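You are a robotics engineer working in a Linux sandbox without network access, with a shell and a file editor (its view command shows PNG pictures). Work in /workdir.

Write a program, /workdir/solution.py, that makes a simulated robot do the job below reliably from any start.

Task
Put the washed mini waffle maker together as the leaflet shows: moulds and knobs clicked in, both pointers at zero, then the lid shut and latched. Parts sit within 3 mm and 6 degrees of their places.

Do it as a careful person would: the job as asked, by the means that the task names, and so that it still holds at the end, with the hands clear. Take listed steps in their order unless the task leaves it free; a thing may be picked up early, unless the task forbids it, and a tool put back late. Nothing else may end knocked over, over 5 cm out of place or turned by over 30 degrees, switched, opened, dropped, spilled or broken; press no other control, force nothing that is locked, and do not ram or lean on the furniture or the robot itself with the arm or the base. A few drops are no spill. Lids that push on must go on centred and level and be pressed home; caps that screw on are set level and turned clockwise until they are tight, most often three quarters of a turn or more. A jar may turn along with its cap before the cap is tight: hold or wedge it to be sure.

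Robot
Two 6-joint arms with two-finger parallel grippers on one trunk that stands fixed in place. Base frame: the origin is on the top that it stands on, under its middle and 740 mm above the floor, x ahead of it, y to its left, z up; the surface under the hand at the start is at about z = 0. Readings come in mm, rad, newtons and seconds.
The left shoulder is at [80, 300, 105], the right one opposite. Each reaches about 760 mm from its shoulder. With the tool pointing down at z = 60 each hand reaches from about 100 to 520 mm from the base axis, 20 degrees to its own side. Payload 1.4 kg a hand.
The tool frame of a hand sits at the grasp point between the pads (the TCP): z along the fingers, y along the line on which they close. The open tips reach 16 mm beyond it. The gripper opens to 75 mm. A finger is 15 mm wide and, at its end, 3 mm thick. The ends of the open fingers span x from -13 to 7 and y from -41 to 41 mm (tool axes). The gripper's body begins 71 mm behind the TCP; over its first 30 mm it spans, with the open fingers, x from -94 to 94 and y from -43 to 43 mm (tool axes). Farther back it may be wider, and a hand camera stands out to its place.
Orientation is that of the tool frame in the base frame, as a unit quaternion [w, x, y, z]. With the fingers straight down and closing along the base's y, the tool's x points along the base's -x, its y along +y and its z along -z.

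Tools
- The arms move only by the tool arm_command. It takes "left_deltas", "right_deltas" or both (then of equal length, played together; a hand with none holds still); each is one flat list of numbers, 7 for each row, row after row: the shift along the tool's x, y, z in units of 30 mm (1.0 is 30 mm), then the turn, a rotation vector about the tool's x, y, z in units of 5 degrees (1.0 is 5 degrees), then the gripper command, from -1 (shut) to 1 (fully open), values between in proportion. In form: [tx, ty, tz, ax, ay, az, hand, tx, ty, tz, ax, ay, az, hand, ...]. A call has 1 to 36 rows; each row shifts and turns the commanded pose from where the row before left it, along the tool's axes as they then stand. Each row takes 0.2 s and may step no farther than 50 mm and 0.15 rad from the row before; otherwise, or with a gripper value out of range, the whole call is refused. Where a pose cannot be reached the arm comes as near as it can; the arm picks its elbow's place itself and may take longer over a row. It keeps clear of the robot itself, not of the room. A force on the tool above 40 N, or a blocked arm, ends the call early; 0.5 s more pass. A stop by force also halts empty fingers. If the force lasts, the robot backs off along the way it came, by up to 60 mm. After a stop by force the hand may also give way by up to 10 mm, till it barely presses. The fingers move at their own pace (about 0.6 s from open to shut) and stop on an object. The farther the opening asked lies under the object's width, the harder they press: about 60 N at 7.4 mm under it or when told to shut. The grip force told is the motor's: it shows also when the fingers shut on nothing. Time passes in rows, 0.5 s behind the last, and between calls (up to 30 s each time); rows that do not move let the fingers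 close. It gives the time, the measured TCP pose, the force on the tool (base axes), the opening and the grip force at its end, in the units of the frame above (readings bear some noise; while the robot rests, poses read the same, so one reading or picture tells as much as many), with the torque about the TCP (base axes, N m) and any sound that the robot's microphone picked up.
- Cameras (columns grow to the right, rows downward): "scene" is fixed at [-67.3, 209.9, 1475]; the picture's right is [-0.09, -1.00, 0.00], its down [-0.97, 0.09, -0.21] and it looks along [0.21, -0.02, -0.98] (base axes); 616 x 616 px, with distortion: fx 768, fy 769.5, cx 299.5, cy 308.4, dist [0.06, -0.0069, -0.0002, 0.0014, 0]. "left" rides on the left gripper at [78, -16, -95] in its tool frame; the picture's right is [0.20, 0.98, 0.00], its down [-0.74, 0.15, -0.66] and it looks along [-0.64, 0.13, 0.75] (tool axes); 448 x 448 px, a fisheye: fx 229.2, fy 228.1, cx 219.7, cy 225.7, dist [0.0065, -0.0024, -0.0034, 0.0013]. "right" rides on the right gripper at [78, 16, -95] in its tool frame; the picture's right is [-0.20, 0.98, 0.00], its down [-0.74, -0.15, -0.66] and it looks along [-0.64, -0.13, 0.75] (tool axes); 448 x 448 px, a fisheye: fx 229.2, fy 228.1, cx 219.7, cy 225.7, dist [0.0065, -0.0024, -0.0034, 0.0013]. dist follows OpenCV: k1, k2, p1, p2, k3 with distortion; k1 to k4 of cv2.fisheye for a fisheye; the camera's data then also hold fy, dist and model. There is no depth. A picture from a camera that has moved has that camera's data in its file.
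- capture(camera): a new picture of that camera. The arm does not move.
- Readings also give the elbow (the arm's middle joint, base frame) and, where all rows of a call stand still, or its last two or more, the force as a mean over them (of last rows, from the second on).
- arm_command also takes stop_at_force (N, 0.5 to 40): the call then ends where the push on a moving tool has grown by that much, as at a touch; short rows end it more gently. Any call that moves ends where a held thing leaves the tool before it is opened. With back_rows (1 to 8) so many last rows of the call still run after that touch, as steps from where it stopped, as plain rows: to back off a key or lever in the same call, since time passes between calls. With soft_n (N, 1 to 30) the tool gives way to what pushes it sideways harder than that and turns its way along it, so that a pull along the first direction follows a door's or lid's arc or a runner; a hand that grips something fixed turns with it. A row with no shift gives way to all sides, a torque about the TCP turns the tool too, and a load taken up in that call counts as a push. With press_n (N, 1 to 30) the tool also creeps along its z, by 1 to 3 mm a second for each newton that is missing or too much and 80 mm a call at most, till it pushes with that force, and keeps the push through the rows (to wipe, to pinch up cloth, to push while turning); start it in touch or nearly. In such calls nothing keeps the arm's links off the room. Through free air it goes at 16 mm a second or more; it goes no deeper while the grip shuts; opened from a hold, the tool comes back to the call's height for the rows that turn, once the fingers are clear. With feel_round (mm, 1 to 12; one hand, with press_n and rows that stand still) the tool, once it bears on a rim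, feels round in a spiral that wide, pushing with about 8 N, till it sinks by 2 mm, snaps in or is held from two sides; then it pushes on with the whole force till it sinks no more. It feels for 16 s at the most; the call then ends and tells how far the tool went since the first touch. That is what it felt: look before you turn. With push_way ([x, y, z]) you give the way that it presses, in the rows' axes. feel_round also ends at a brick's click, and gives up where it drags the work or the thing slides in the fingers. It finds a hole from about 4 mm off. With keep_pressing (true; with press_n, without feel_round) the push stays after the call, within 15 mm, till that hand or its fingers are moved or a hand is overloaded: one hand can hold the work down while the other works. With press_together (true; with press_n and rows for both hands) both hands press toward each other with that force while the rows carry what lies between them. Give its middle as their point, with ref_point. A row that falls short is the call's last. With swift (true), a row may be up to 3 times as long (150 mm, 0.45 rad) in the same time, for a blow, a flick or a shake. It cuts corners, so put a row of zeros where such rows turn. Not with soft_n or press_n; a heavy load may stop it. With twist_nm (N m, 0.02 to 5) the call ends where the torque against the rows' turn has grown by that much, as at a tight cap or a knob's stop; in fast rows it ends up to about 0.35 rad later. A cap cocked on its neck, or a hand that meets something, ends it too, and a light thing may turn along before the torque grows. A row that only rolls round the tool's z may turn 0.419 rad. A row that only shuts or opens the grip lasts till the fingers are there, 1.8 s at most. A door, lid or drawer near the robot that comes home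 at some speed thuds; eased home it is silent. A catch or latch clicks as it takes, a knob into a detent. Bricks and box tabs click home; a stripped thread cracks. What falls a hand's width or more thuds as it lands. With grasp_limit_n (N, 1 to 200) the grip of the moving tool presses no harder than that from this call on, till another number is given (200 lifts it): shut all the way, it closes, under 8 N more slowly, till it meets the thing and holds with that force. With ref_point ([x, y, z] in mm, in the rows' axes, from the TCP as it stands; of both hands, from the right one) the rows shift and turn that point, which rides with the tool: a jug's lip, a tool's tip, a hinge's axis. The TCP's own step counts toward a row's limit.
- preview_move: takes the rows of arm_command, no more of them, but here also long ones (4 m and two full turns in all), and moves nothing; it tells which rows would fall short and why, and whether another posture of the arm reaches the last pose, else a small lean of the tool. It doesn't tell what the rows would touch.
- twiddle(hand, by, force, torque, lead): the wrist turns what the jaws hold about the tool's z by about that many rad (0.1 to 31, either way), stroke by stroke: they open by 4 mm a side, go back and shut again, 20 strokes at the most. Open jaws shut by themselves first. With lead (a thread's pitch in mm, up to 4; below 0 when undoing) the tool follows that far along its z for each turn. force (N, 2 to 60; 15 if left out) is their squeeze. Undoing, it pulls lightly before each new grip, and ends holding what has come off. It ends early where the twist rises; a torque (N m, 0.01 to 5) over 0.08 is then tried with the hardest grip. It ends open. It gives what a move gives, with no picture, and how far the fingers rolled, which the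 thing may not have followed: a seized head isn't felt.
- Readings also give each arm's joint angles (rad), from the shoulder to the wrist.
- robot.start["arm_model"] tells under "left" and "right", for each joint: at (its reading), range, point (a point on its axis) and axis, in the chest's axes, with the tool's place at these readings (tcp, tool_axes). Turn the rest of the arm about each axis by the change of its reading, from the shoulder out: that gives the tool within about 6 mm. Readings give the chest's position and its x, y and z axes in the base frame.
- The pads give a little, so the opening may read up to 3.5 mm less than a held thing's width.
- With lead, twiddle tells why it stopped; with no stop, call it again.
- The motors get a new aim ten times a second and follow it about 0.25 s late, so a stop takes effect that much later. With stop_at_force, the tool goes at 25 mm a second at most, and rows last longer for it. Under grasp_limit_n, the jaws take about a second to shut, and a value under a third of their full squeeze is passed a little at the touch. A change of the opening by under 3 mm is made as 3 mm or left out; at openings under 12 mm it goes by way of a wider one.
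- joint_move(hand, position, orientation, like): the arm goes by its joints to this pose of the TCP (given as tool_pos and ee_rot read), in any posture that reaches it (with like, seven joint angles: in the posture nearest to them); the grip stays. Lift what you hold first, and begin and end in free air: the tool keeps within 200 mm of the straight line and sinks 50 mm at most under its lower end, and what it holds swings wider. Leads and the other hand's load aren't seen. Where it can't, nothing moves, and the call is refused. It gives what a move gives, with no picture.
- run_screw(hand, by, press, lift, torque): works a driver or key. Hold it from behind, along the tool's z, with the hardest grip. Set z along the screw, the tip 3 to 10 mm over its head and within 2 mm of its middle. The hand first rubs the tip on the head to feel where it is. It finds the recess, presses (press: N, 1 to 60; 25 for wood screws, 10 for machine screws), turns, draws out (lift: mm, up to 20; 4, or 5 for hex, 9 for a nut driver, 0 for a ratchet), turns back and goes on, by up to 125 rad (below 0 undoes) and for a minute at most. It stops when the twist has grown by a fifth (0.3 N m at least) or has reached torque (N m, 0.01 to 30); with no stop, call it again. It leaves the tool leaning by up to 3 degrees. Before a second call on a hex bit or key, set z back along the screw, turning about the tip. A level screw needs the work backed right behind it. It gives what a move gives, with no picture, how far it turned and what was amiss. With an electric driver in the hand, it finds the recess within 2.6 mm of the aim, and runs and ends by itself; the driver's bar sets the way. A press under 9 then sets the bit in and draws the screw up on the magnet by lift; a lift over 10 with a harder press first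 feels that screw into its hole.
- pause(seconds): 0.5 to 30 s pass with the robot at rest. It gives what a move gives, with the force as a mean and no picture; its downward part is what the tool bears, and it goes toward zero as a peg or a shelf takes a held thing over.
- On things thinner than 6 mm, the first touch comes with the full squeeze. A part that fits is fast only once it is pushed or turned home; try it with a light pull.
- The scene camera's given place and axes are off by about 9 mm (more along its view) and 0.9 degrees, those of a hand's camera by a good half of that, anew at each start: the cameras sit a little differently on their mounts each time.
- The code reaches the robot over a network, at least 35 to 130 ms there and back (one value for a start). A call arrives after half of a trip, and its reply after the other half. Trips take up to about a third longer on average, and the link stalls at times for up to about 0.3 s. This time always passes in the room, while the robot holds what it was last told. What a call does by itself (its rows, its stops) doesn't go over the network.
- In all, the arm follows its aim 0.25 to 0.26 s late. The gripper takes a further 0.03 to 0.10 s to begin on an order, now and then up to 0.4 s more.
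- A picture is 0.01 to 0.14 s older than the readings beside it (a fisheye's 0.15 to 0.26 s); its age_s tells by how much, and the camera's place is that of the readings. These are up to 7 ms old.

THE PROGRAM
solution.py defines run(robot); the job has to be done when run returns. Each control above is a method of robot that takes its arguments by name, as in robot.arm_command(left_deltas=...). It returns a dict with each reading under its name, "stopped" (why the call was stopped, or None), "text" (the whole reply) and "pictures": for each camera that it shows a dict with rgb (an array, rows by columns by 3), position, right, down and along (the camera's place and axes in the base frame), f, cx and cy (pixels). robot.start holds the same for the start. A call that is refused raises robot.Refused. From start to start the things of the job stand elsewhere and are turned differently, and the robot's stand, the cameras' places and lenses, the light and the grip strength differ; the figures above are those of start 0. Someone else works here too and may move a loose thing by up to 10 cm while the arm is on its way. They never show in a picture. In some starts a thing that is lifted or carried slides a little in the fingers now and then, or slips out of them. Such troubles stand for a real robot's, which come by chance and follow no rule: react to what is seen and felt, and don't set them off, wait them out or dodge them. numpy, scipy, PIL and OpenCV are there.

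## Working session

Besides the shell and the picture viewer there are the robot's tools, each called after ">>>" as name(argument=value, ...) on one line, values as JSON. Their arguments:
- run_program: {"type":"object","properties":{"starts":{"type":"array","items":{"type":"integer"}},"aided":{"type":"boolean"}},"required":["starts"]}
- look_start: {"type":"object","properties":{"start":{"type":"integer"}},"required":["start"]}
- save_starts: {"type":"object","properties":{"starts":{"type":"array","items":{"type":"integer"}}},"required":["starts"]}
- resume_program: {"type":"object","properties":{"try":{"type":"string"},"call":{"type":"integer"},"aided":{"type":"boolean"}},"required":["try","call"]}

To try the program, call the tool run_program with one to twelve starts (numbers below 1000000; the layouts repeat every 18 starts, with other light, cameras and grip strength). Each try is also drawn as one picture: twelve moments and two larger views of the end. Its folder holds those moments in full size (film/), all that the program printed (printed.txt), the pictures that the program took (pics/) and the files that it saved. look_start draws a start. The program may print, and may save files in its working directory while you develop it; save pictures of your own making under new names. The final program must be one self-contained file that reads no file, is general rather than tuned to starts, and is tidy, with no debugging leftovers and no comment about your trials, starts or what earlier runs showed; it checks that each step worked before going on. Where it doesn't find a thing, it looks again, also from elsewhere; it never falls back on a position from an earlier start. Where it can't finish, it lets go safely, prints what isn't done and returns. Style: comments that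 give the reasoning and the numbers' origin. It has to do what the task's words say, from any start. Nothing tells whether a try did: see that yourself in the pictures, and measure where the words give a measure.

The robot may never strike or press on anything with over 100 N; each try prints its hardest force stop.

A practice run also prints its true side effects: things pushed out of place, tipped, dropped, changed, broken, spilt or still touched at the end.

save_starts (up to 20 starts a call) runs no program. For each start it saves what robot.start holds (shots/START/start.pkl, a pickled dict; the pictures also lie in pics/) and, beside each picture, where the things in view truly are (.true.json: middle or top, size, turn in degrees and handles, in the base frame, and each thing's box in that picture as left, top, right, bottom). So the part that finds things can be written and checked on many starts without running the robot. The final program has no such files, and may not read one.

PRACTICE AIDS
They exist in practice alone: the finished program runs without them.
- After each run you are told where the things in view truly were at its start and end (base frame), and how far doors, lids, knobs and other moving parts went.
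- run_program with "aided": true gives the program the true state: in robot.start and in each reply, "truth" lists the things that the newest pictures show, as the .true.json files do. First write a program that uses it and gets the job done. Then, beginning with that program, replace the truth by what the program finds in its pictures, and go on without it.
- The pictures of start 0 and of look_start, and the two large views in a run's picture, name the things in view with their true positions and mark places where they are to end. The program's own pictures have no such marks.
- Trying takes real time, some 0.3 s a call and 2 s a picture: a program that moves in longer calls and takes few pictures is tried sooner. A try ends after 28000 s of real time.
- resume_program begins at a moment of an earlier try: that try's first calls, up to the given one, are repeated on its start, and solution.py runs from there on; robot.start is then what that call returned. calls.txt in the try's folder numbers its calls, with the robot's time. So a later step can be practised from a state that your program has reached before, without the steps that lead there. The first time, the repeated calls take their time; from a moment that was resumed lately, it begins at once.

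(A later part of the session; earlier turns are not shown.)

```bash
cd /workdir && ls && ls src dev && wc -l src/*.py
```

```text
__pycache__
core.py
dev
pics
runs
shots
solution.py
src
src_bak_038
start0
v
dev:
__pycache__
a1.pkl
a2.pkl
aba.py
aba2.py
aba3.py
aba4.py
aba5.py
ba.py
ba2.py
body.py
build.py
c0.pkl
c1.pkl
crop.py
e1.py
e10.py
e11.py
e12.py
e13.py
e14.py
e15.py
e2.py
e3.py
e4.py
e5.py
e6.py
e7.py
e8.py
e9.py
ed.py
edge.py
flap.py
g1.pkl
gba.py
h.py
kin.py
knobs.pkl
latchW.pkl
latchcams.pkl
lay.py
lint.py
m.py
mont.py
p1.pkl
plot.py
r29.pkl
r30.pkl
show.py
sol35.py
t1.py
t10.py
t11.py
t12.py
t13.py
t14.py
t15.py
t16.py
t17.py
t18.py
t19.py
t2.py
t20.py
t21.py
t22.py
t23.py
t24.py
t25.py
t26.py
t27.py
t28.py
t29.py
t3.py
t30.py
t31.py
t32.py
t33.py
t34.py
t35.py
t36.py
t37.py
t38.py
t39.py
t4.py
t40.py
t41.py
t42.py
t43.py
t44.py
t45.py
t46.py
t47.py
t48.py
t49.py
t5.py
t50.py
t51.py
t52.py
t53.py
t54.py
t55.py
t56.py
t57.py
t58.py
t59.py
t6.py
t60.py
t61.py
t61b.py
t62.py
t63.py
t64.py
t65.py
t66.py
t67.py
t68.py
t69.py
t7.py
t70.py
t71.py
t72.py
t73.py
t74.py
t75.py
t76.py
t77.py
t78.py
t79.py
t8.py
t80.py
t81.py
t82.py
t83.py
t9.py
t90.py
t91.py
t92.py
t93.py
t94.py
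t95.py
trough_res.pkl
troughs.pkl
u.py
vis.py
w.py
wire.py
x.py
x1.py
x2.py
x3.py

src:
10_geometry.py
20_arm.py
30_vision.py
40_maker.py
50_parts.py
60_room.py
70_plan.py
80_job.py
85_lid.py
   108 src/10_geometry.py
   334 src/20_arm.py
   188 src/30_vision.py
   159 src/40_maker.py
   255 src/50_parts.py
    94 src/60_room.py
   255 src/70_plan.py
   560 src/80_job.py
   202 src/85_lid.py
  2155 total
```

```bash
cd /workdir && cat src/10_geometry.py src/20_arm.py
```

```text
import itertools

import cv2
import numpy as np
from scipy.ndimage import gaussian_filter1d, maximum_filter1d
from scipy.optimize import least_squares
from scipy.spatial.transform import Rotation


class Trouble(Exception):
    """A step did not work; the text says what was seen or felt."""


# --------------------------------------------------------------------------- geometry
# Poses are 4x4 matrices. Lengths are in mm; angles are in degrees unless marked as rad.

def rot(vector):
    """Rotation matrix of a rotation vector (rad)."""
    return cv2.Rodrigues(np.asarray(vector, float).reshape(3, 1))[0]


def frame(turn=np.eye(3), place=(0, 0, 0)):
    pose = np.eye(4)
    pose[:3, :3], pose[:3, 3] = turn, place
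    return pose


def shift(x=0.0, y=0.0, z=0.0):
    return frame(place=(x, y, z))


def spin(x=0.0, y=0.0, z=0.0):
    return frame(rot(np.radians([x, y, z])))


def inv(pose):
    return frame(pose[:3, :3].T, -pose[:3, :3].T @ pose[:3, 3])


def carry(pose, points):
    return np.asarray(points, float) @ pose[:3, :3].T + pose[:3, 3]


def from_six(six):
    """Pose from a shift and a rotation vector (rad)."""
    return frame(rot(six[3:]), six[:3])


def to_six(pose):
    return np.r_[pose[:3, 3], Rotation.from_matrix(pose[:3, :3]).as_rotvec()]


def yaw_of(pose):
    return np.degrees(np.arctan2(pose[1, 0], pose[0, 0]))


def wrap(angle, period=360.0):
    return (angle + period / 2) % period - period / 2


def flat(x, y, yaw=0.0, z=0.0):
    """Pose of a thing that stands level."""
    return shift(x, y, z) @ spin(z=yaw)


def gap(a, b):
    """Level distance between two poses."""
    return float(np.hypot(*(a[:2, 3] - b[:2, 3])))


def tool_down(place, yaw=0.0, pitch=0.0):
    """Tool pose with the fingers down, swung forward by pitch toward the heading yaw.
    The hand's camera then sits behind the fingers and looks along the heading."""
    return flat(place[0], place[1], yaw, place[2]) @ spin(y=180 - pitch)

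# A solid is a box with rounded upright edges, as a row: the inverse of its middle's pose (12),
# its half sizes (3) and the radius of the rounding.

def solid(pose, xs, ys, zs, radius=0.0):
    low, high = np.array([xs, ys, zs], float).T
    return np.r_[inv(pose @ shift(*(low + high) / 2))[:3].ravel(), (high - low) / 2, radius]


def within(solids, points):
    """The points in the axes of each solid."""
    rows = solids[:, :12].reshape(-1, 3, 4)
    return points @ rows[:, :, :3].transpose(0, 2, 1) + rows[:, None, :, 3]


def distances(solids, points):
    """Distance of each point from the nearest solid; negative inside one."""
    def corner(a, b):
        return np.hypot(np.maximum(a, 0), np.maximum(b, 0)) + np.minimum(np.maximum(a, b), 0)
    beyond, radius = np.abs(within(solids, points)) - solids[:, None, 12:15], solids[:, 15, None]
    return corner(corner(beyond[..., 0] + radius, beyond[..., 1] + radius) - radius, beyond[..., 2]).min(0)


def hidden(solids, eye, points):
    """Which points lie behind a solid as seen from the eye."""
    if not len(solids):
        return np.zeros(len(points), bool)
    start, half = within(solids, points), solids[:, None, 12:15]
    way = within(solids, eye[None]) - start + 1e-9
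    a, b = (-half - start) / way, (half - start) / way
    enter, leave = np.minimum(a, b).max(2), np.maximum(a, b).min(2)
    return ((enter < leave) & (leave > 0) & (enter < 1)).any(0)



# --------------------------------------------------------------------------- the arms

JOINTS = [0, 1, 3, 4, 5, 6]     # the readings list seven angles; the third is not a joint
# Friction lets each joint rest up to this far behind its command (rad). A joint that is always
# eased in from the same side lags by the same amount, so the tool repeats to about 0.5 mm.
# The elbow comes from the other side than the shoulder: their lags then cancel at the tool.
APPROACH = np.array([1, 1, -1, 1, 1, 1])
DEAD_BAND = np.array([0.006, 0.024, 0.013, 0.019, 0.016, 0.016])
BACK_OFF = -APPROACH * np.array([0.020, 0.060, 0.045, 0.050, 0.045, 0.045])
EASE = (0.6, 0.3, 0.13, 0.05, 0.015, 0.0)
STRAIGHT_ELBOW = 0.42           # rad; the arm is stretched out at 0.24
# The robot keeps these points of the hand (x, y, z) so far from the axis of the shoulder's housing,
# which stands 34 mm ahead of the foot's axis between z = 52 and 122 (measured with preview_move).
GUARDED = np.array([(74, -16, -92, 55), (-77, 29, -79, 73), (-65, -24, -77, 72), (-13, 40, -63, 58),
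                    (-10, -43, -72, 54), (-3, -21, -16, 60), (-3, 21, -16, 60)], float)
MIRROR = np.diag([1.0, -1.0, 1.0, 1.0])
LEFT_MOUNT = frame(rot(np.radians([-34.4, -28.0, 74.8])), (78, -16, -95.5))
MOUNT = {"left": LEFT_MOUNT, "right": MIRROR @ LEFT_MOUNT @ np.diag([-1.0, 1.0, 1.0, 1.0])}


class Kinematics:
    """The arm as its motors see it, from robot.start["arm_model"]."""

    def __init__(self, model, chest):
        self.rest = np.array(model["at"])[JOINTS]
        self.limits = np.array(model["range"])[JOINTS]
        self.limits[2, 0] = STRAIGHT_ELBOW
        self.points = np.array(model["point"])[JOINTS] + chest
        axes = np.array(model["axis"])[JOINTS]
        self.axes = axes / np.linalg.norm(axes, axis=1, keepdims=True)
        u, _, vt = np.linalg.svd(np.array(model["tool_axes"]).T)
        self.tool = frame(u @ vt, np.array(model["tcp"]) + chest)

    def chain(self, q):
        """The tool's pose, and each joint's axis with a point on it."""
        turn, place = np.eye(3), np.zeros(3)
        axes, points = np.zeros((6, 3)), np.zeros((6, 3))
        for i in range(6):
            axes[i], points[i] = turn @ self.axes[i], turn @ self.points[i] + place
            turn = turn @ rot(self.axes[i] * (q[i] - self.rest[i]))
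            place = points[i] - turn @ self.points[i]
        return frame(turn, place) @ self.tool, axes, points

    def forward(self, q, jacobian=False):
        pose, axes, points = self.chain(q)
        if jacobian:
            return pose, np.vstack([np.cross(axes, pose[:3, 3] - points).T, axes.T])
        return pose

    def inverse(self, pose, q):
        """Joint angles near q that give the pose, or None."""
        weight = np.array([1, 1, 1, 200, 200, 200.0])       # 200 mm: the wrist's length
        for _ in range(25):
            now, jacobian = self.forward(q, True)
            turn = Rotation.from_matrix(pose[:3, :3] @ now[:3, :3].T).as_rotvec()
            error = np.r_[pose[:3, 3] - now[:3, 3], turn] * weight
            if np.abs(error).max() < 0.01:
                return q
            jacobian *= weight[:, None]
            step = np.linalg.solve(jacobian.T @ jacobian + 4 * np.eye(6), jacobian.T @ error)
            q = q + step * min(1.0, 0.4 / np.abs(step).max())
            q[2] = max(q[2], 0.27)                          # keep the elbow up
        return None

    def room(self, q):
        """Least distance of a joint from its limit (rad)."""
        return min((q - self.limits[:, 0]).min(), (self.limits[:, 1] - q).min())


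class Arm:
    """One arm with its gripper and camera.

    The motors' readings are off by a constant for each joint and a small lean of the base, and
    the camera is off on its mount. These are measured from pictures; every pose that goes in or
    out of this class is a true one.
    """

    def __init__(self, robot, hand):
        self.robot, self.hand = robot, hand
        self.kin = Kinematics(robot.start["arm_model"][hand], np.array(robot.start["chest position"]))
        self.foot = self.kin.points[0, :2]
        self.offsets, self.base, self.mount = np.zeros(6), np.eye(4), MOUNT[hand]
        self.lag = APPROACH * DEAD_BAND
        self.opening, self.snaps, self.clicks = 75.0, 0, 0
        self.q = self.kin.rest
        self.aim = self.q_aim = None        # the command, which rows are relative to
        self.cut_short = False              # whether the robot has altered the command
        self.snags = []                     # poses at which the fingers did not get down to a part or missed it
        self.read(robot.start)

    # ---- model

    def model(self, q):
        return self.base @ self.kin.forward(q + self.offsets)

    @property
    def pose(self):
        return self.model(self.q)

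    def joints(self, pose, margin=0.07):
        """Joint angles for a true pose, or None. The margin leaves room for BACK_OFF."""
        guess = self.kin.rest.copy()
        way = pose[:2, 3] - self.foot
        guess[0] = -np.arctan2(way[1], way[0])
        guess[5] = np.radians(wrap(np.degrees(guess[0] + np.arctan2(-pose[0, 1], pose[1, 1]))))
        q = self.kin.inverse(inv(self.base) @ pose, guess)
        if q is None or self.kin.room(q - self.offsets) < margin:
            return None
        return q - self.offsets

    def leeway(self, q):
        """How far the hand is from the zone round the shoulder that the robot bars it from."""
        x, y, z = carry(spin(z=np.degrees(q[0])) @ shift(*-self.foot) @ self.kin.forward(q), GUARDED[:, :3]).T
        return (np.linalg.norm([x - 34, y, z - np.clip(z, 52, 122)], axis=0) - GUARDED[:, 3]).min()

    def outward(self, pose):
        """The level direction from the foot to a pose, and how far the pose lies inside 170 mm from the foot."""
        way = np.r_[pose[:2, 3] - self.foot, 0]
        return way / np.linalg.norm(way), max(170 - np.linalg.norm(way), 0)

    def above(self, q, height):
        """Joint angles that lie this high over q and from which shoulder and elbow alone, each
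        going its APPROACH way, bring the tool straight down to q."""
        for _ in range(4):
            pose, jacobian = self.kin.forward(q + self.offsets, True)
            way = pose[:2, 3] - self.foot
            out = way @ jacobian[:2, 1:3] / np.linalg.norm(way)
            step = np.array([0, -1, np.clip(out[0] / out[1], 0, 0.6), 0, 0, 0])
            q = q + step * height / 4 / (jacobian[2] @ step)
        return q

    # ---- calls to the robot

    def call(self, control, **arguments):
        try:
            return self.read(getattr(self.robot, control)(**arguments))
        except self.robot.Refused as refusal:
            raise Trouble("the robot refused a move: %s" % refusal)

    def read(self, reply):
        self.reply = reply
        w, x, y, z = reply[self.hand + "_ee_rot"]
        self.reading = frame(Rotation.from_quat([x, y, z, w]).as_matrix(), reply[self.hand + "_tool_pos"])
        angles = np.array(reply[self.hand + "_joint angles"])[JOINTS]
        q = self.kin.inverse(self.reading, angles)      # the tool's place is the steadier reading
        self.q = angles if q is None else q
        self.width = reply[self.hand + "_gripper_width"]
        self.force = np.array(reply[self.hand + "_wrist_force"])
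        heard = reply.get("text", "").partition("heard:")[2].partition("\n")[0]
        self.snaps += "snap" in heard
        self.clicks += "click" in heard
        return reply

    def sync(self):
        """Make the command known again: stops and presses move it. Needs free air.
        Close to its shoulder the robot refuses this, so the hand then draws outward first."""
        for _ in range(5):
            q = np.clip(self.q, self.kin.limits[:, 0] + 0.01, self.kin.limits[:, 1] - 0.01)
            self.aim, self.q_aim, self.cut_short = self.kin.forward(q), q, False
            x, y, z, w = Rotation.from_matrix(self.aim[:3, :3]).as_quat()
            try:
                return self.call("joint_move", hand=self.hand, position=self.aim[:3, 3].tolist(),
                                 orientation=[float(w), float(x), float(y), float(z)])
            except Trouble:
                self.slide(self.outward(self.pose)[0] * 15 + [0, 0, 8], 2)
        raise Trouble("the robot finds no way for the %s arm" % self.hand)

    def send(self, steps, **options):
        """Play steps, each a shift and a rotation vector in the tool's axes, with the present opening."""
        grip = np.clip(self.opening / 37.5 - 1, -1, 1)
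        rows = [[*step[:3] / 30, *np.degrees(step[3:]) / 5, grip] for step in steps]
        for i in range(0, len(rows), 36):
            reply = self.call("arm_command", **{self.hand + "_deltas": np.ravel(rows[i:i + 36]).tolist()}, **options)
            self.cut_short |= "out of reach" in reply["text"]
            if reply["stopped"]:
                self.aim, self.q_aim = self.reading, self.q
                break
        return reply

    def play(self, path, **options):
        """Command a list of joint angles, a row for each, or more where the step is long."""
        steps = []
        for q in path:
            q = np.clip(q, self.kin.limits[:, 0] + 0.005, self.kin.limits[:, 1] - 0.005)
            six = to_six(inv(self.aim) @ self.kin.forward(q))
            count = int(max(np.linalg.norm(six[:3]) / 42, np.linalg.norm(six[3:]) / 0.13)) + 1
            for between in np.linspace(self.q_aim, q, count + 1)[1:]:
                pose = self.kin.forward(between)
                steps.append(to_six(inv(self.aim) @ pose))
                self.aim = pose
            self.q_aim = q
        return self.send(steps, **options)

    def move(self, path, **options):
        """Play a path through free air."""
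        reply = self.play(path, **options)
        if reply["stopped"]:
            raise Trouble("the %s arm was stopped: %s" % (self.hand, reply["stopped"]))
        if self.cut_short:
            self.sync()
        return reply

    def grip(self, opening, rows=3, **options):
        self.opening = opening
        return self.send(np.zeros((rows, 6)), **options)

    # ---- moves

    def line(self, start, goal, step=12.0):
        """Joint path along a straight line between two true poses."""
        six = to_six(inv(start) @ goal)
        count = int(max(np.linalg.norm(six[:3]) / step, np.linalg.norm(six[3:]) / 0.1)) + 1
        path = [self.joints(start @ from_six(six * (i + 1) / count), 0.0) for i in range(count)]
        return [q for q in path if q is not None]

    def raised(self, q, height):
        """q lifted to at least this height; where the wrist is at its limit the tool tips up.
        Near the foot the way slants outward, away from the shoulder, once it is over the parts."""
        pose = self.model(q)
        if pose[2, 3] >= height:
            return q
        way, inside = self.outward(pose)
        lifted = shift(*way[:2] * np.clip(2 * (height - max(pose[2, 3], 44)), 0, inside), height - pose[2, 3]) @ pose
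        high = self.kin.inverse(inv(self.base) @ lifted, q + self.offsets)
        if high is not None and self.kin.room(high - self.offsets) > 0.01:
            return high - self.offsets
        if not inside:
            return self.above(q, height - pose[2, 3])
        for share in np.r_[np.linspace(0.2, 1, 5), 1]:      # by the three big joints alone
            miss = (pose + share * (lifted - pose) - self.model(q))[:3, 3]
            q = q + np.r_[np.linalg.solve(self.kin.forward(q + self.offsets, True)[1][:3, :3], miss), 0, 0, 0]
        return q

    def column(self, q, height):
        """Path from q straight up to the height."""
        return [q] + [self.raised(q, level) for level in np.arange(height, self.model(q)[2, 3], -15.0)[::-1]]

    def across(self, stations, height):
        """Path through these joint angles that nowhere sinks under the height."""
        return [self.raised(q, height) for a, b in zip(stations, stations[1:])
                for q in np.linspace(a, b, int(np.abs(b - a).max() / 0.09) + 2)[1:]]

    def settle(self, q, tolerance=np.inf, path=None):
        """Come to rest at q from the APPROACH side, learning the lag until the tool is within
        tolerance. The path, if any, leads to where the approach begins."""
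        for attempt in range(5):
            back = q + BACK_OFF
            if attempt or path is None:
                path = [(self.q_aim + back) / 2]
            self.move(path + [back, back] + [q + self.lag + (BACK_OFF - self.lag) * e for e in EASE])
            miss = np.linalg.norm(self.pose[:3, 3] - self.model(q)[:3, 3])
            if miss > 25:
                raise Trouble("the %s hand stays %.0f mm from its aim" % (self.hand, miss))
            usual = APPROACH * DEAD_BAND
            self.lag = np.clip(self.lag + 0.7 * (q - self.q), usual - 0.02, usual + 0.02)
            if miss < tolerance * (1 + attempt / 4):
                return
            if miss > 8:        # more than friction accounts for
                self.sync()

    def descend(self, q, **options):
        """From a settled pose given by above(), go down to q: the other joints stay stuck."""
        start, goal = self.q_aim.copy(), self.q_aim.copy()
        goal[1:3] = (q + self.lag)[1:3]
        return self.play([goal + (start - goal) * e for e in (0.85, 0.65, 0.45) + EASE[1:]], **options)

    def follow(self, path, slack, most=30.0, force=None):
        """Go along a joint path under a load; yields after each call how far the tool trails (mm).
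        The soft wrist gives way to the load, so the three big joints put the command ahead by what
        the tool trailed, up to most. While it trails by more than slack, a point is tried again."""
        lead, last = np.zeros(3), self.q
        for i, q in enumerate(path):
            friction, last = DEAD_BAND * np.tanh((q - last) / 0.004), q
            jacobian = self.kin.forward(q + self.offsets, True)[1]
            options = {} if force is None else {"grasp_limit_n": float(force[i])}
            for _ in range(3):
                goal = q + friction + np.r_[np.linalg.solve(jacobian[:3, :3], lead), 0, 0, 0]
                self.move(list(np.linspace(self.q_aim, goal, 4)[1:]), **options)
                trail = self.model(q)[:3, 3] - self.pose[:3, 3]
                lead = 0.95 * lead + 0.7 * trail
                lead *= min(1, most / np.linalg.norm(lead))
                yield np.linalg.norm(trail)
                if np.linalg.norm(trail) < slack:
                    break

    def creep(self, way, turn):
        """Shift the tool by a few millimetres in the level, or turn it by a few degrees about the vertical.
        Only the foot's joint and the wrist's pitch and roll move, which leaves the height alone.
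        Their command runs ahead, step by step, till friction gives and the readings follow."""
        start, joints = self.pose, [0, 3, 5]
        weight = np.array([1, 1, 40.0])         # 40 mm: a part's corner
        jacobian = self.kin.forward(self.q + self.offsets, True)[1][np.ix_([0, 1, 5], joints)] * weight[:, None]
        wanted = np.r_[way, np.radians(turn)] * weight
        for _ in range(10):
            left = wanted - np.r_[(self.pose - start)[:2, 3], np.radians(yaw_of(self.pose @ inv(start)))] * weight
            note("    creep", left, self.pose[2, 3] - start[2, 3])
            if left @ wanted < 0.15 * wanted @ wanted:
                return
            step = np.zeros(6)
            step[joints] = np.linalg.solve(jacobian, left * min(1, 2.5 / np.linalg.norm(left)))
            self.move([self.q_aim + step] * 2)

    def slide(self, way, rows=1, **options):
        """Shift the command by way (base axes), in so many rows."""
        return self.send([np.r_[self.pose[:3, :3].T @ way / rows, 0, 0, 0]] * rows, **options)

    def press(self, force, way=(0, 0, 0), rows=5, **options):
        """Bear straight down with the force, while the command shifts by way."""
        down = self.pose[:3, :3].T @ [0, 0, -1]
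        return self.slide(np.array(way, float), rows, press_n=force, push_way=down.tolist(), **options)

    def ease_off(self):
        """Take a hard push off the tool, or the fingers would shoot down as they open."""
        for _ in range(3):
            self.press(3)
            note("    eased", self.force)
            if self.force[2] < 14:      # the joints' friction alone reads up to that
                break

    def rise(self, height):
        """Lift by this much. After a press the command lies deep below the tool, so it is raised
        in steps until the readings follow."""
        goal = self.pose[2, 3] + height
        for _ in range(14):
            if self.pose[2, 3] > goal:
                break
            way, inside = self.outward(self.pose)
            self.slide(way * min(inside, 20) * (self.pose[2, 3] > 40) + [0, 0, 16], 2)
        self.sync()

    def look(self):
        return View(self, self.robot.capture(camera=self.hand)["pictures"][self.hand])
```

```bash
cd /workdir && cat src/60_room.py src/70_plan.py
```

```text
# --------------------------------------------------------------------------- the room
# The hand as points with a radius, in the tool's axes. The radii hold a margin that grows with the
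# distance from the fingertips, which is all that the camera guides.

# Sections of a finger: z, x of its sloping front edge (the back edge is at 7), thickness, margin.
FINGER = np.array([(x, y, z, margin) for z, front, thick, margin in (
    (16, -3, 3, 0), (11, -8, 3.7, 0), (6, -13, 4.5, 0), (-3, -21, 6, 1), (-12, -30, 8, 2), (-24, -41, 14, 3),
    (-35, -51, 19, 4), (-47, -85, 28, 5), (-64, -85, 28, 5)) for x in np.linspace(front, 7, 3) for y in (0, thick)])
PALM = np.array([(x, y, z, 6) for x in (-94, -60, -26, 8) for y in (-43, 0, 43) for z in (-62, -82)] +
                [(-44, 0, z, 36) for z in (-100, -130, -160)] +         # the roll joint's housing
                [(85, -16, -95, 23), (50, -16, -95, 18)])               # the camera and its stalk
TABLE = solid(np.eye(4), (-900, 900), (-900, 900), (-99, 0))


def hinged(angle):
    """How the lid has moved, in the maker's frame, when it is raised by this angle (180 is shut)."""
    return HINGE @ spin(x=-angle) @ inv(HINGE)


def arm_points(arm, q, opening):
    """Points (x, y, z, radius) of the hand and of the wrist, whose motor stands out 90 mm."""
    pose, axes, points = arm.kin.chain(q + arm.offsets)
    finger = FINGER + [0, opening / 2, 0, 0]
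    hand = np.vstack([finger, finger * [1, -1, 1, 1], PALM])
    middle = points[5] + axes[5] * ((points[4] - points[5]) @ axes[5])
    ring = [middle + 90 * axes[4] + 32 * (np.cos(a) * axes[3] + np.sin(a) * np.cross(axes[4], axes[3]))
            for a in np.arange(8) * np.pi / 4]
    places = np.vstack([carry(pose, hand[:, :3]), ring, points[3], (points[2] + points[3]) / 2])
    return np.column_stack([carry(arm.base, places), np.r_[hand[:, 3], [6] * 8, 48, 40]])


class Room:
    """What is known of the surroundings, to keep the arm clear of them."""

    def __init__(self, foot):
        self.maker, self.lid = None, 0.0
        self.loose, self.seated = [], []        # in the base frame and in the maker's
        self.rightmost = np.inf                 # right of all parts lie other people's things
        self.gap = None                         # the middle of the gap between the leaflets
        self.wall = None                        # y of the side wall
        # The robot's mast, and the plate and the housing of the arm's own foot.
        self.fixed = [solid(np.eye(4), (-50, 50), (-50, 50), (0, 400), 50),
                      solid(shift(*foot), (-35, 35), (-100, 100), (0, 5)),
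                      solid(shift(*foot), (-40, 40), (-40, 40), (0, 110), 40)]

    def add_wall(self, y, slope):
        self.wall = y
        self.fixed.append(solid(flat(self.maker[0, 3], y, np.degrees(slope)), (-900, 900), (-2, 300), (0, 900)))

    def add_leaflets(self, x, left_end, right_start):
        """Two leaflets on deep stands, in one plane with a gap between."""
        self.gap = np.array([x, (left_end + right_start) / 2])
        for ys in ((left_end - 4, 900), (-900, right_start + 4)):
            self.fixed.append(solid(shift(x) @ spin(y=LEAN), (-5, 250), ys, (-140, 305)))

    def maker_solids(self, lid=None):
        pose, turned = self.maker, self.maker @ hinged(self.lid if lid is None else lid)
        return [solid(pose, (-151, 104), (-77, 77), (0, 38), 10),           # the base
                solid(pose, (-90, 98), (-105, -78), (20, 56)),              # the hinge
                solid(turned, (-102, 102), (-260.5, -105), (2, 36), 10),
                solid(turned, (-112, -100), (-198, -169), (29, 35)),        # the lid's tab
                solid(turned, (-21, 21), (-294, -258), (20, 33)),           # its handle
                solid(pose, (-147, -113), (-15, 15), (38, 54))]             # the latch

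    def overhangs(self, part):
        """Whether the open lid's tab or handle would catch a part as it is lifted off the table."""
        return not part.on_maker and distances(np.array(self.maker_solids()[3:5]), part.outline() + [0, 0, 30]).min() < 6

    def standing(self):
        """All but the loose parts."""
        if self.maker is None:
            return np.array(self.fixed)
        seated = [part.solid(self.maker @ hinged(self.lid if part.pose[1, 3] < HINGE[1, 3] else 0))
                  for part in self.seated]
        return np.array(self.fixed + self.maker_solids() + seated)

    def things(self, without=None):
        loose = [part.solid() for part in self.loose if part is not without and part.weight > SURE]
        return np.vstack([self.standing(), *loose])

    def solids(self, without=None):
        return np.vstack([TABLE, self.things(without)])


def clearance(arm, q, opening, solids, held=None):
    """Least distance of the arm, and of the part in its fingers, from the solids and from its own
    shoulder, less the margins."""
    points = arm_points(arm, q, opening)
    if held is not None:
        outline = carry(arm.model(q), held.outline())
        points = np.vstack([points, np.column_stack([outline, np.zeros(len(outline))])])
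    return min((distances(solids, points[:, :3]) - points[:, 3]).min(), arm.leeway(q) - 3)


# --------------------------------------------------------------------------- planning

SEAT_Z = 37.0               # a seated part's underside
TIP = shift(2, 0, 16)       # the middle of the fingertips' ends, in the tool's axes
FINGERTIP = np.array([(x, y, z) for z in range(16, -12, -1) for x in (z - 19, 7) for y in (0, 5.4 - 0.15 * z)])
# The leaflet's steps 2 to 6. Far seats come first, so that parts don't hide them from the camera.
SEATS = ([(MOULD, shift(35 * x, 35 * y, SEAT_Z)) for x, y in CORNERS] +
         [(MOULD, LID_SEATS @ shift(35 * x, 35 * y, SEAT_Z)) for x, y in CORNERS] +
         [(TROUGH, shift(84 * x, 0, SEAT_Z)) for x in (1, -1)] +
         [(CUP, shift(84 * x, 57.8 * y, SEAT_Z)) for y in (-1, 1) for x in (-y, y)] +
         [(HEAT, shift(-130, 46.6, SEAT_Z + 1)), (TIMER, shift(-130, -46.6, SEAT_Z + 1))])
PITCHES = (5, 10, 0, 15, -5, 20, -10, 24, -15, 28, -20)
HOVER = 15.0                # height of the last look before a descent
ROOMY = 5.0                 # more clearance than this is worth nothing


def grasp(heading, pitch):
    """The tool's pose in a part's frame. The fingertips stay 6 mm over the underside, since
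    the seats' rims come up to 4."""
    tips = 6 + 5 * abs(np.sin(np.radians(pitch)))
    return tool_down((0, 0, tips), heading, pitch) @ inv(TIP)


def posture_cost(arm, pose, opening, solids, leeway=0.0):
    """How cramped it is to settle over a pose and go down to it; inf if that can't be done, or only
    with less than this leeway at the shoulder."""
    if any(gap(pose, snag) < 12 and np.linalg.norm(to_six(inv(snag) @ pose)[3:]) < 0.35 for snag in arm.snags):
        return np.inf
    q = arm.joints(pose, 0.1)
    least = -1 if q is None else clearance(arm, q, opening, solids)
    if least <= 0:
        return np.inf
    back = arm.above(q, HOVER) + BACK_OFF + APPROACH * DEAD_BAND
    least, near = min(least, clearance(arm, back, opening, solids) + 3), min(arm.leeway(q), arm.leeway(back))
    if least <= 0 or near < leeway:
        return np.inf
    return 4 * max(ROOMY - least, 0) + 4 * max(25 - near, 0) + 3 * abs(q[5]) + 40 * max(0.2 - arm.kin.room(q), 0)


class Plan:
    """A way to take a part to its seat: the grasp, and the part's poses at both ends. A part that
    looks the same after a turn may be turned so at either end."""

    def __init__(self, cost=np.inf, grip=None, width=0.0, turn=0.0, goal=None):
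        self.cost, self.grip, self.width, self.turn, self.goal = cost, grip, width, turn, goal


def grasps(kind):
    """The ways to hold a part: cost, grasp, and the part's width between the pads."""
    # A mould takes a hard push, under which a slanting hand would slide off forward.
    for pitch in (pitch for pitch in PITCHES if kind is not MOULD or pitch <= 20):
        for heading in {180: (0, 90), 360: range(0, 360, 10)}.get(kind.period, (0,)):
            # The camera looks down by 49 degrees less the pitch; a flat view measures badly.
            yield abs(pitch - 5) * 0.4 + max(pitch - 20, 0), grasp(heading, pitch), 2 * kind.half[int(heading != 90)]


def best_turn(arm, kind, pose, grip, opening, solids):
    """The least posture cost among the turns that leave a part looking the same, and that turn."""
    return min((posture_cost(arm, pose @ spin(z=turn) @ grip, opening, solids, 12), turn)
               for turn in range(0, 360, kind.period or 15))


def plan_move(arm, room, part, seat, instead_of=None):
    kind, solids, best = part.kind, room.solids(without=instead_of), Plan()
    for cost, grip, width in () if room.overhangs(part) else grasps(kind):
        if cost < best.cost:
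            take, turn = best_turn(arm, kind, part.pose, grip, min(width + 12, 75), solids)
            if cost + take < best.cost:
                put, goal = best_turn(arm, kind, room.maker @ seat, grip, width + 8, solids)
                if cost + take + put < best.cost:
                    best = Plan(cost + take + put, grip, width, turn, seat @ spin(z=goal))
    return best


def cramped(arm, room, kind, seat):
    """Whether the wall leaves no grasp that sets a part into this seat with a good view of it."""
    solids = np.vstack([TABLE, room.standing()])
    return not any(best_turn(arm, kind, room.maker @ seat, grip, width + 8, solids)[0] < np.inf
                   for cost, grip, width in grasps(kind) if cost < 7)


def polar(arm, place):
    """Distance and direction of a place from the arm's foot."""
    x, y = place[:2] - arm.foot
    return np.hypot(x, y), np.degrees(np.arctan2(y, x))


def viewpoints(arm, room, place, count):
    """Up to so many joint angles from which the camera sees a place well, past the open fingers,
    each from another side; best first."""
    solids, (radius, azimuth) = room.solids(), polar(arm, place)
    aim = carry(flat(*arm.foot, azimuth), (max(radius, 165), 0, 0))     # the hand can't come nearer to its foot
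    blockers, rolls = room.standing(), []
    for short, swing, pitch in itertools.product((0, 50, 100, 160), (0, -35, 35, -70, 70, -100, 100), (5, 20, -15)):
        pose = flat(*aim[:2], azimuth + swing, place[2]) @ tool_down((-short - 10, 0, 70 + short / 3), 0, pitch)
        q = arm.joints(pose)
        if (q is not None and all(abs(q[5] - roll) > 0.8 for roll in rolls) and
                min(clearance(arm, at, 75, solids) for at in (q, q + BACK_OFF)) > 8 and arm.leeway(q) > 25 and
                not hidden(blockers, carry(pose, arm.mount[:3, 3]), place[None] + [0, 0, 20])[0]):
            yield q
            rolls.append(q[5])
            if len(rolls) == count:
                return


def pokes(part, azimuth):
    """Ways to put fingertips into a hollow part: cost, the tool's pose and the opening. In a trough
    or a cup they have to fit 7 mm deep, so that it can't tip over. One finger of the open hand
    reaches up to 30 mm nearer to the foot than the shut pair."""
    kind = part.kind
    if kind is MOULD:
        for (x, y), lean, roll in itertools.product([(0, 0)] + CORNERS, range(-36, 55, 6), (0, 45, -45, 90, -90)):
            tip = tool_down(carry(part.pose, (10 * x, 10 * y, 10)), azimuth, lean)
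            yield abs(lean) + 15 * abs(x), tip @ spin(z=roll) @ inv(TIP), 0
    elif not kind.clicks:
        for lean, swing, roll, opening in itertools.product(range(-36, 37, 6), (0, 30, -30), range(-105, 106, 15), (0, 36, 60)):
            turn = tool_down((0, 0, 0), azimuth + swing - yaw_of(part.pose), lean) @ spin(z=roll)
            finger = (FINGERTIP + [0, opening / 2, 0]) * [1, 1 if roll < 0 else -1, 1]
            inner, outer = carry(turn, finger), carry(turn, finger * [1, -1, 1])
            tips = inner if opening else np.vstack([inner, outer])
            tips = tips[tips[:, 2] < tips[:, 2].min() + 7]
            middle, play = (tips.max(0) + tips.min(0)) / 2, kind.half - 1.2 - np.ptp(tips, axis=0)[:2] / 2
            for end in () if play.min() < 0.5 + kind.round else (0,) if kind.round else (0, 1, -1):
                place = [0, end * (play[1] - 2), kind.height - 3.5] - middle
                if not opening or distances(part.solid()[None], carry(part.pose, outer + place)).min() > 8:
                    yield abs(lean) + abs(swing) / 10 + 15 * abs(end) + opening / 4, part.pose @ shift(*place) @ turn, opening


def pinches(part):
    """Ways to pinch a small part on the table: cost, the tool's pose, the opening, and the part's pose
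    once the pads have squared it. A trough may be pinched askew and off its middle, as long as the
    pads, 24 mm wide, stay short of its end: on a corner they would squeeze it out."""
    kind = part.kind
    spots = ([(0, heading, 0) for heading in range(0, 360, 15)] if kind.round else
             [(side * (20 - abs(askew) / 2), heading, askew)
              for side, heading, askew in itertools.product((0, 1, -1), (90, 270), range(-32, 33, 8))])
    for (y, heading, askew), pitch, tilt in itertools.product(spots, range(-36, 43, 6), (0, 10, -10)):
        opening = 2 * kind.half[0] / np.cos(np.radians(askew)) + 24 * abs(np.tan(np.radians(askew))) + 12
        higher = max(opening / 2 * abs(np.sin(np.radians(tilt))) - 3, -1.5)     # for the lower finger's sake
        spot = part.pose @ shift(0, y) @ spin(z=askew)
        yield (abs(pitch) + abs(askew) + 2 * abs(tilt) + abs(y) / 3,
               spot @ shift(z=higher) @ spin(z=heading) @ spin(x=tilt) @ grasp(0, pitch), opening, spot @ shift(0, -y))


def holds(arm, room, part, to_lift=False):
    """The best ways to get hold of a part that no grasp suits: the tool's pose, the opening, and the
    part's pose once it is pinched (None for a poke). Since the part needn't fit a seat, the hand may lean far."""
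    options = [] if to_lift else [(*poke, None) for poke in pokes(part, polar(arm, part.pose[:3, 3])[1])]
    if part.kind is not MOULD:
        options += [(cost + 30, *rest) for cost, *rest in pinches(part)]
    solids, good = room.solids(without=part), []
    for cost, pose, opening, squared in sorted(options, key=lambda option: option[0]):
        if len(good) > 25 and cost > good[0][0]:
            break
        cost += posture_cost(arm, pose, opening, solids)
        good = sorted(good + [(cost, pose, opening, squared)] * int(cost < np.inf), key=lambda hold: hold[0])
    return [hold[1:] for hold in good[:25]]


def plan_drag(arm, room, part, good):
    """The shortest way to slide a part to where good(part) holds: the tool's pose at the start,
    the opening, whether to pinch, and the shift; or None. A part that is hemmed in close to the foot
    is drawn just a little way out, where there are more ways to take it."""
    others, things, ways = room.solids(without=part), room.things(without=part), holds(arm, room, part)
    radius, azimuth = polar(arm, part.pose[:3, 3])
    rim = part.outline() + [0, 0, part.kind.height / 2]
    now = min(distances(things, rim).min(), 4) - 0.5
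    swings = sorted(range(-165, 181, 15), key=abs)
    whole = [(length, swing, False) for length in range(40, 241, 25) for swing in swings]
    short = [(length, swing, True) for length in (45, 35, 25) for swing in swings[:7] if radius < 125]
    for length, swing, any_place in whole + short:
        heading = np.radians(azimuth + swing + 180 * (radius > 300))
        way = length * np.array([np.cos(heading), np.sin(heading), 0])
        shares = np.linspace(0, 1, length // 15 + 1)[1:]
        x, y, _ = part.pose[:3, 3] + way
        if (not (any_place or 160 < polar(arm, np.array([x, y]))[0] < 500) or y < room.rightmost - 10 or
                distances(things, rim + way).min() < 12 or
                min(distances(things, rim + way * share).min() for share in shares) < now):
            continue
        for pose, opening, squared in ways:
            if all(posture_cost(arm, shift(*way * share) @ pose, opening, others) < np.inf for share in shares):
                if any_place or good(Part(part.kind, shift(*way) @ (part.pose if squared is None else squared))):
                    return pose, opening, squared is not None, way
                break
    return None


def free_spot(arm, room, held, opening, without=None):
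    """A pose of the tool at which the held part stands on a free and handy spot of the table, or None."""
    solids, things = room.solids(without), room.things(without)
    for space, radius, azimuth in itertools.product((30, 18, 8), (300, 350, 250, 400, 200, 450), range(-10, -76, -8)):
        options = []
        for yaw in range(0, 360, 15):
            there = Part(held.kind, flat(*arm.foot, azimuth) @ flat(radius, 0, yaw))
            if there.pose[1, 3] > room.rightmost - 10 and distances(things, there.outline() + [0, 0, 5]).min() > space:
                options.append((posture_cost(arm, there.pose @ inv(held.pose), opening, solids), yaw, there.pose))
        if options and min(options)[0] < 30:
            return min(options)[2] @ inv(held.pose)
    return None


def handle_grasp(angle, pitch, skew=0.0):
    """The tool's pose in the maker's frame when it pinches the sides of the lid's handle, which
    swivels between the pads as the lid rises by angle."""
    return hinged(angle) @ shift(0, -285, 26) @ spin(z=-skew) @ tool_down((0, 0, 0), 90, pitch + angle) @ shift(1, 0, -6)


def plan_lid(arm, room):
    """Angle, pitch and skew of handle_grasp along the lid's way, as far as the hand has room.
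    High up the wrist can't point straight down, so the pads have to stand askew on the handle;
    the pitches are chosen, by dynamic programming, to keep that skew small."""
    ways = {4: (0.0, [])}
    for angle in np.r_[0:169:6, 172, 175, 177, 179, 180]:
        solids, longer = np.array(room.fixed + room.maker_solids(angle)[:-2]), {}
        for pitch in range(-28, 45, 2 if angle > 160 else 4):
            options = [(cost + (pitch - before) ** 2, way) for before, (cost, way) in ways.items() if abs(pitch - before) <= 8]
            for skew in range(0, 27, 2) if options else ():
                q = arm.joints(room.maker @ handle_grasp(angle, pitch, skew), 0.04)
                if q is not None:
                    if clearance(arm, q, 42, solids) > (-5 if angle > 160 else 2):
                        longer[pitch] = (min(options)[0] + skew ** 2, min(options)[1] + [(angle, pitch, skew)])
                    break
        if not longer:
            break
        ways = longer
    way = np.array(min(ways.values())[1], float).reshape(-1, 3)
    if not len(way):
        raise Trouble("the fingers have no room at the lid's handle")
    way[1:, 2] = gaussian_filter1d(maximum_filter1d(way[:, 2], 3), 1.0)[1:]
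    return way


def flap_grasp(angle, heading, pitch):
    """The tool's pose in the maker's frame when its tips pinch the sides of the latch's flap."""
    return tool_down(carry(LATCH @ spin(y=angle), (-25, 0, 2)), heading, pitch) @ shift(-2, 0, -10)


def flap_push(angle, heading, tilt):
    """The tool's pose when the side of the shut fingers, 10 mm above their ends, lies against the
    flap's outer corner."""
    turn = spin(y=-tilt) @ tool_down((0, 0, 0), heading) @ shift(-2, 0, -6)
    section = carry(turn, [(x, y, 6) for x in (-13, 7) for y in (-4.5, 4.5)])
    return shift(*carry(LATCH @ spin(y=angle), (-30.5, 0, -1.5)) - [section[:, 0].max(), 0, 0]) @ turn


def first_clear(arm, room, pose_of, angles, choices, opening):
    """The first of the choices with which the arm has room at all these angles of the flap."""
    solids = np.array([TABLE] + room.fixed + room.maker_solids()[:-1] +
                      [part.solid(room.maker) for part in room.seated if part.kind.period == 360])
    for choice in choices:
        path = [arm.joints(room.maker @ pose_of(angle, *choice)) for angle in angles]
        if all(q is not None and clearance(arm, q, opening, solids) > -1.5 and arm.leeway(q) > 20 for q in path):
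            return choice
    raise Trouble("the hand has no room at the latch")
```

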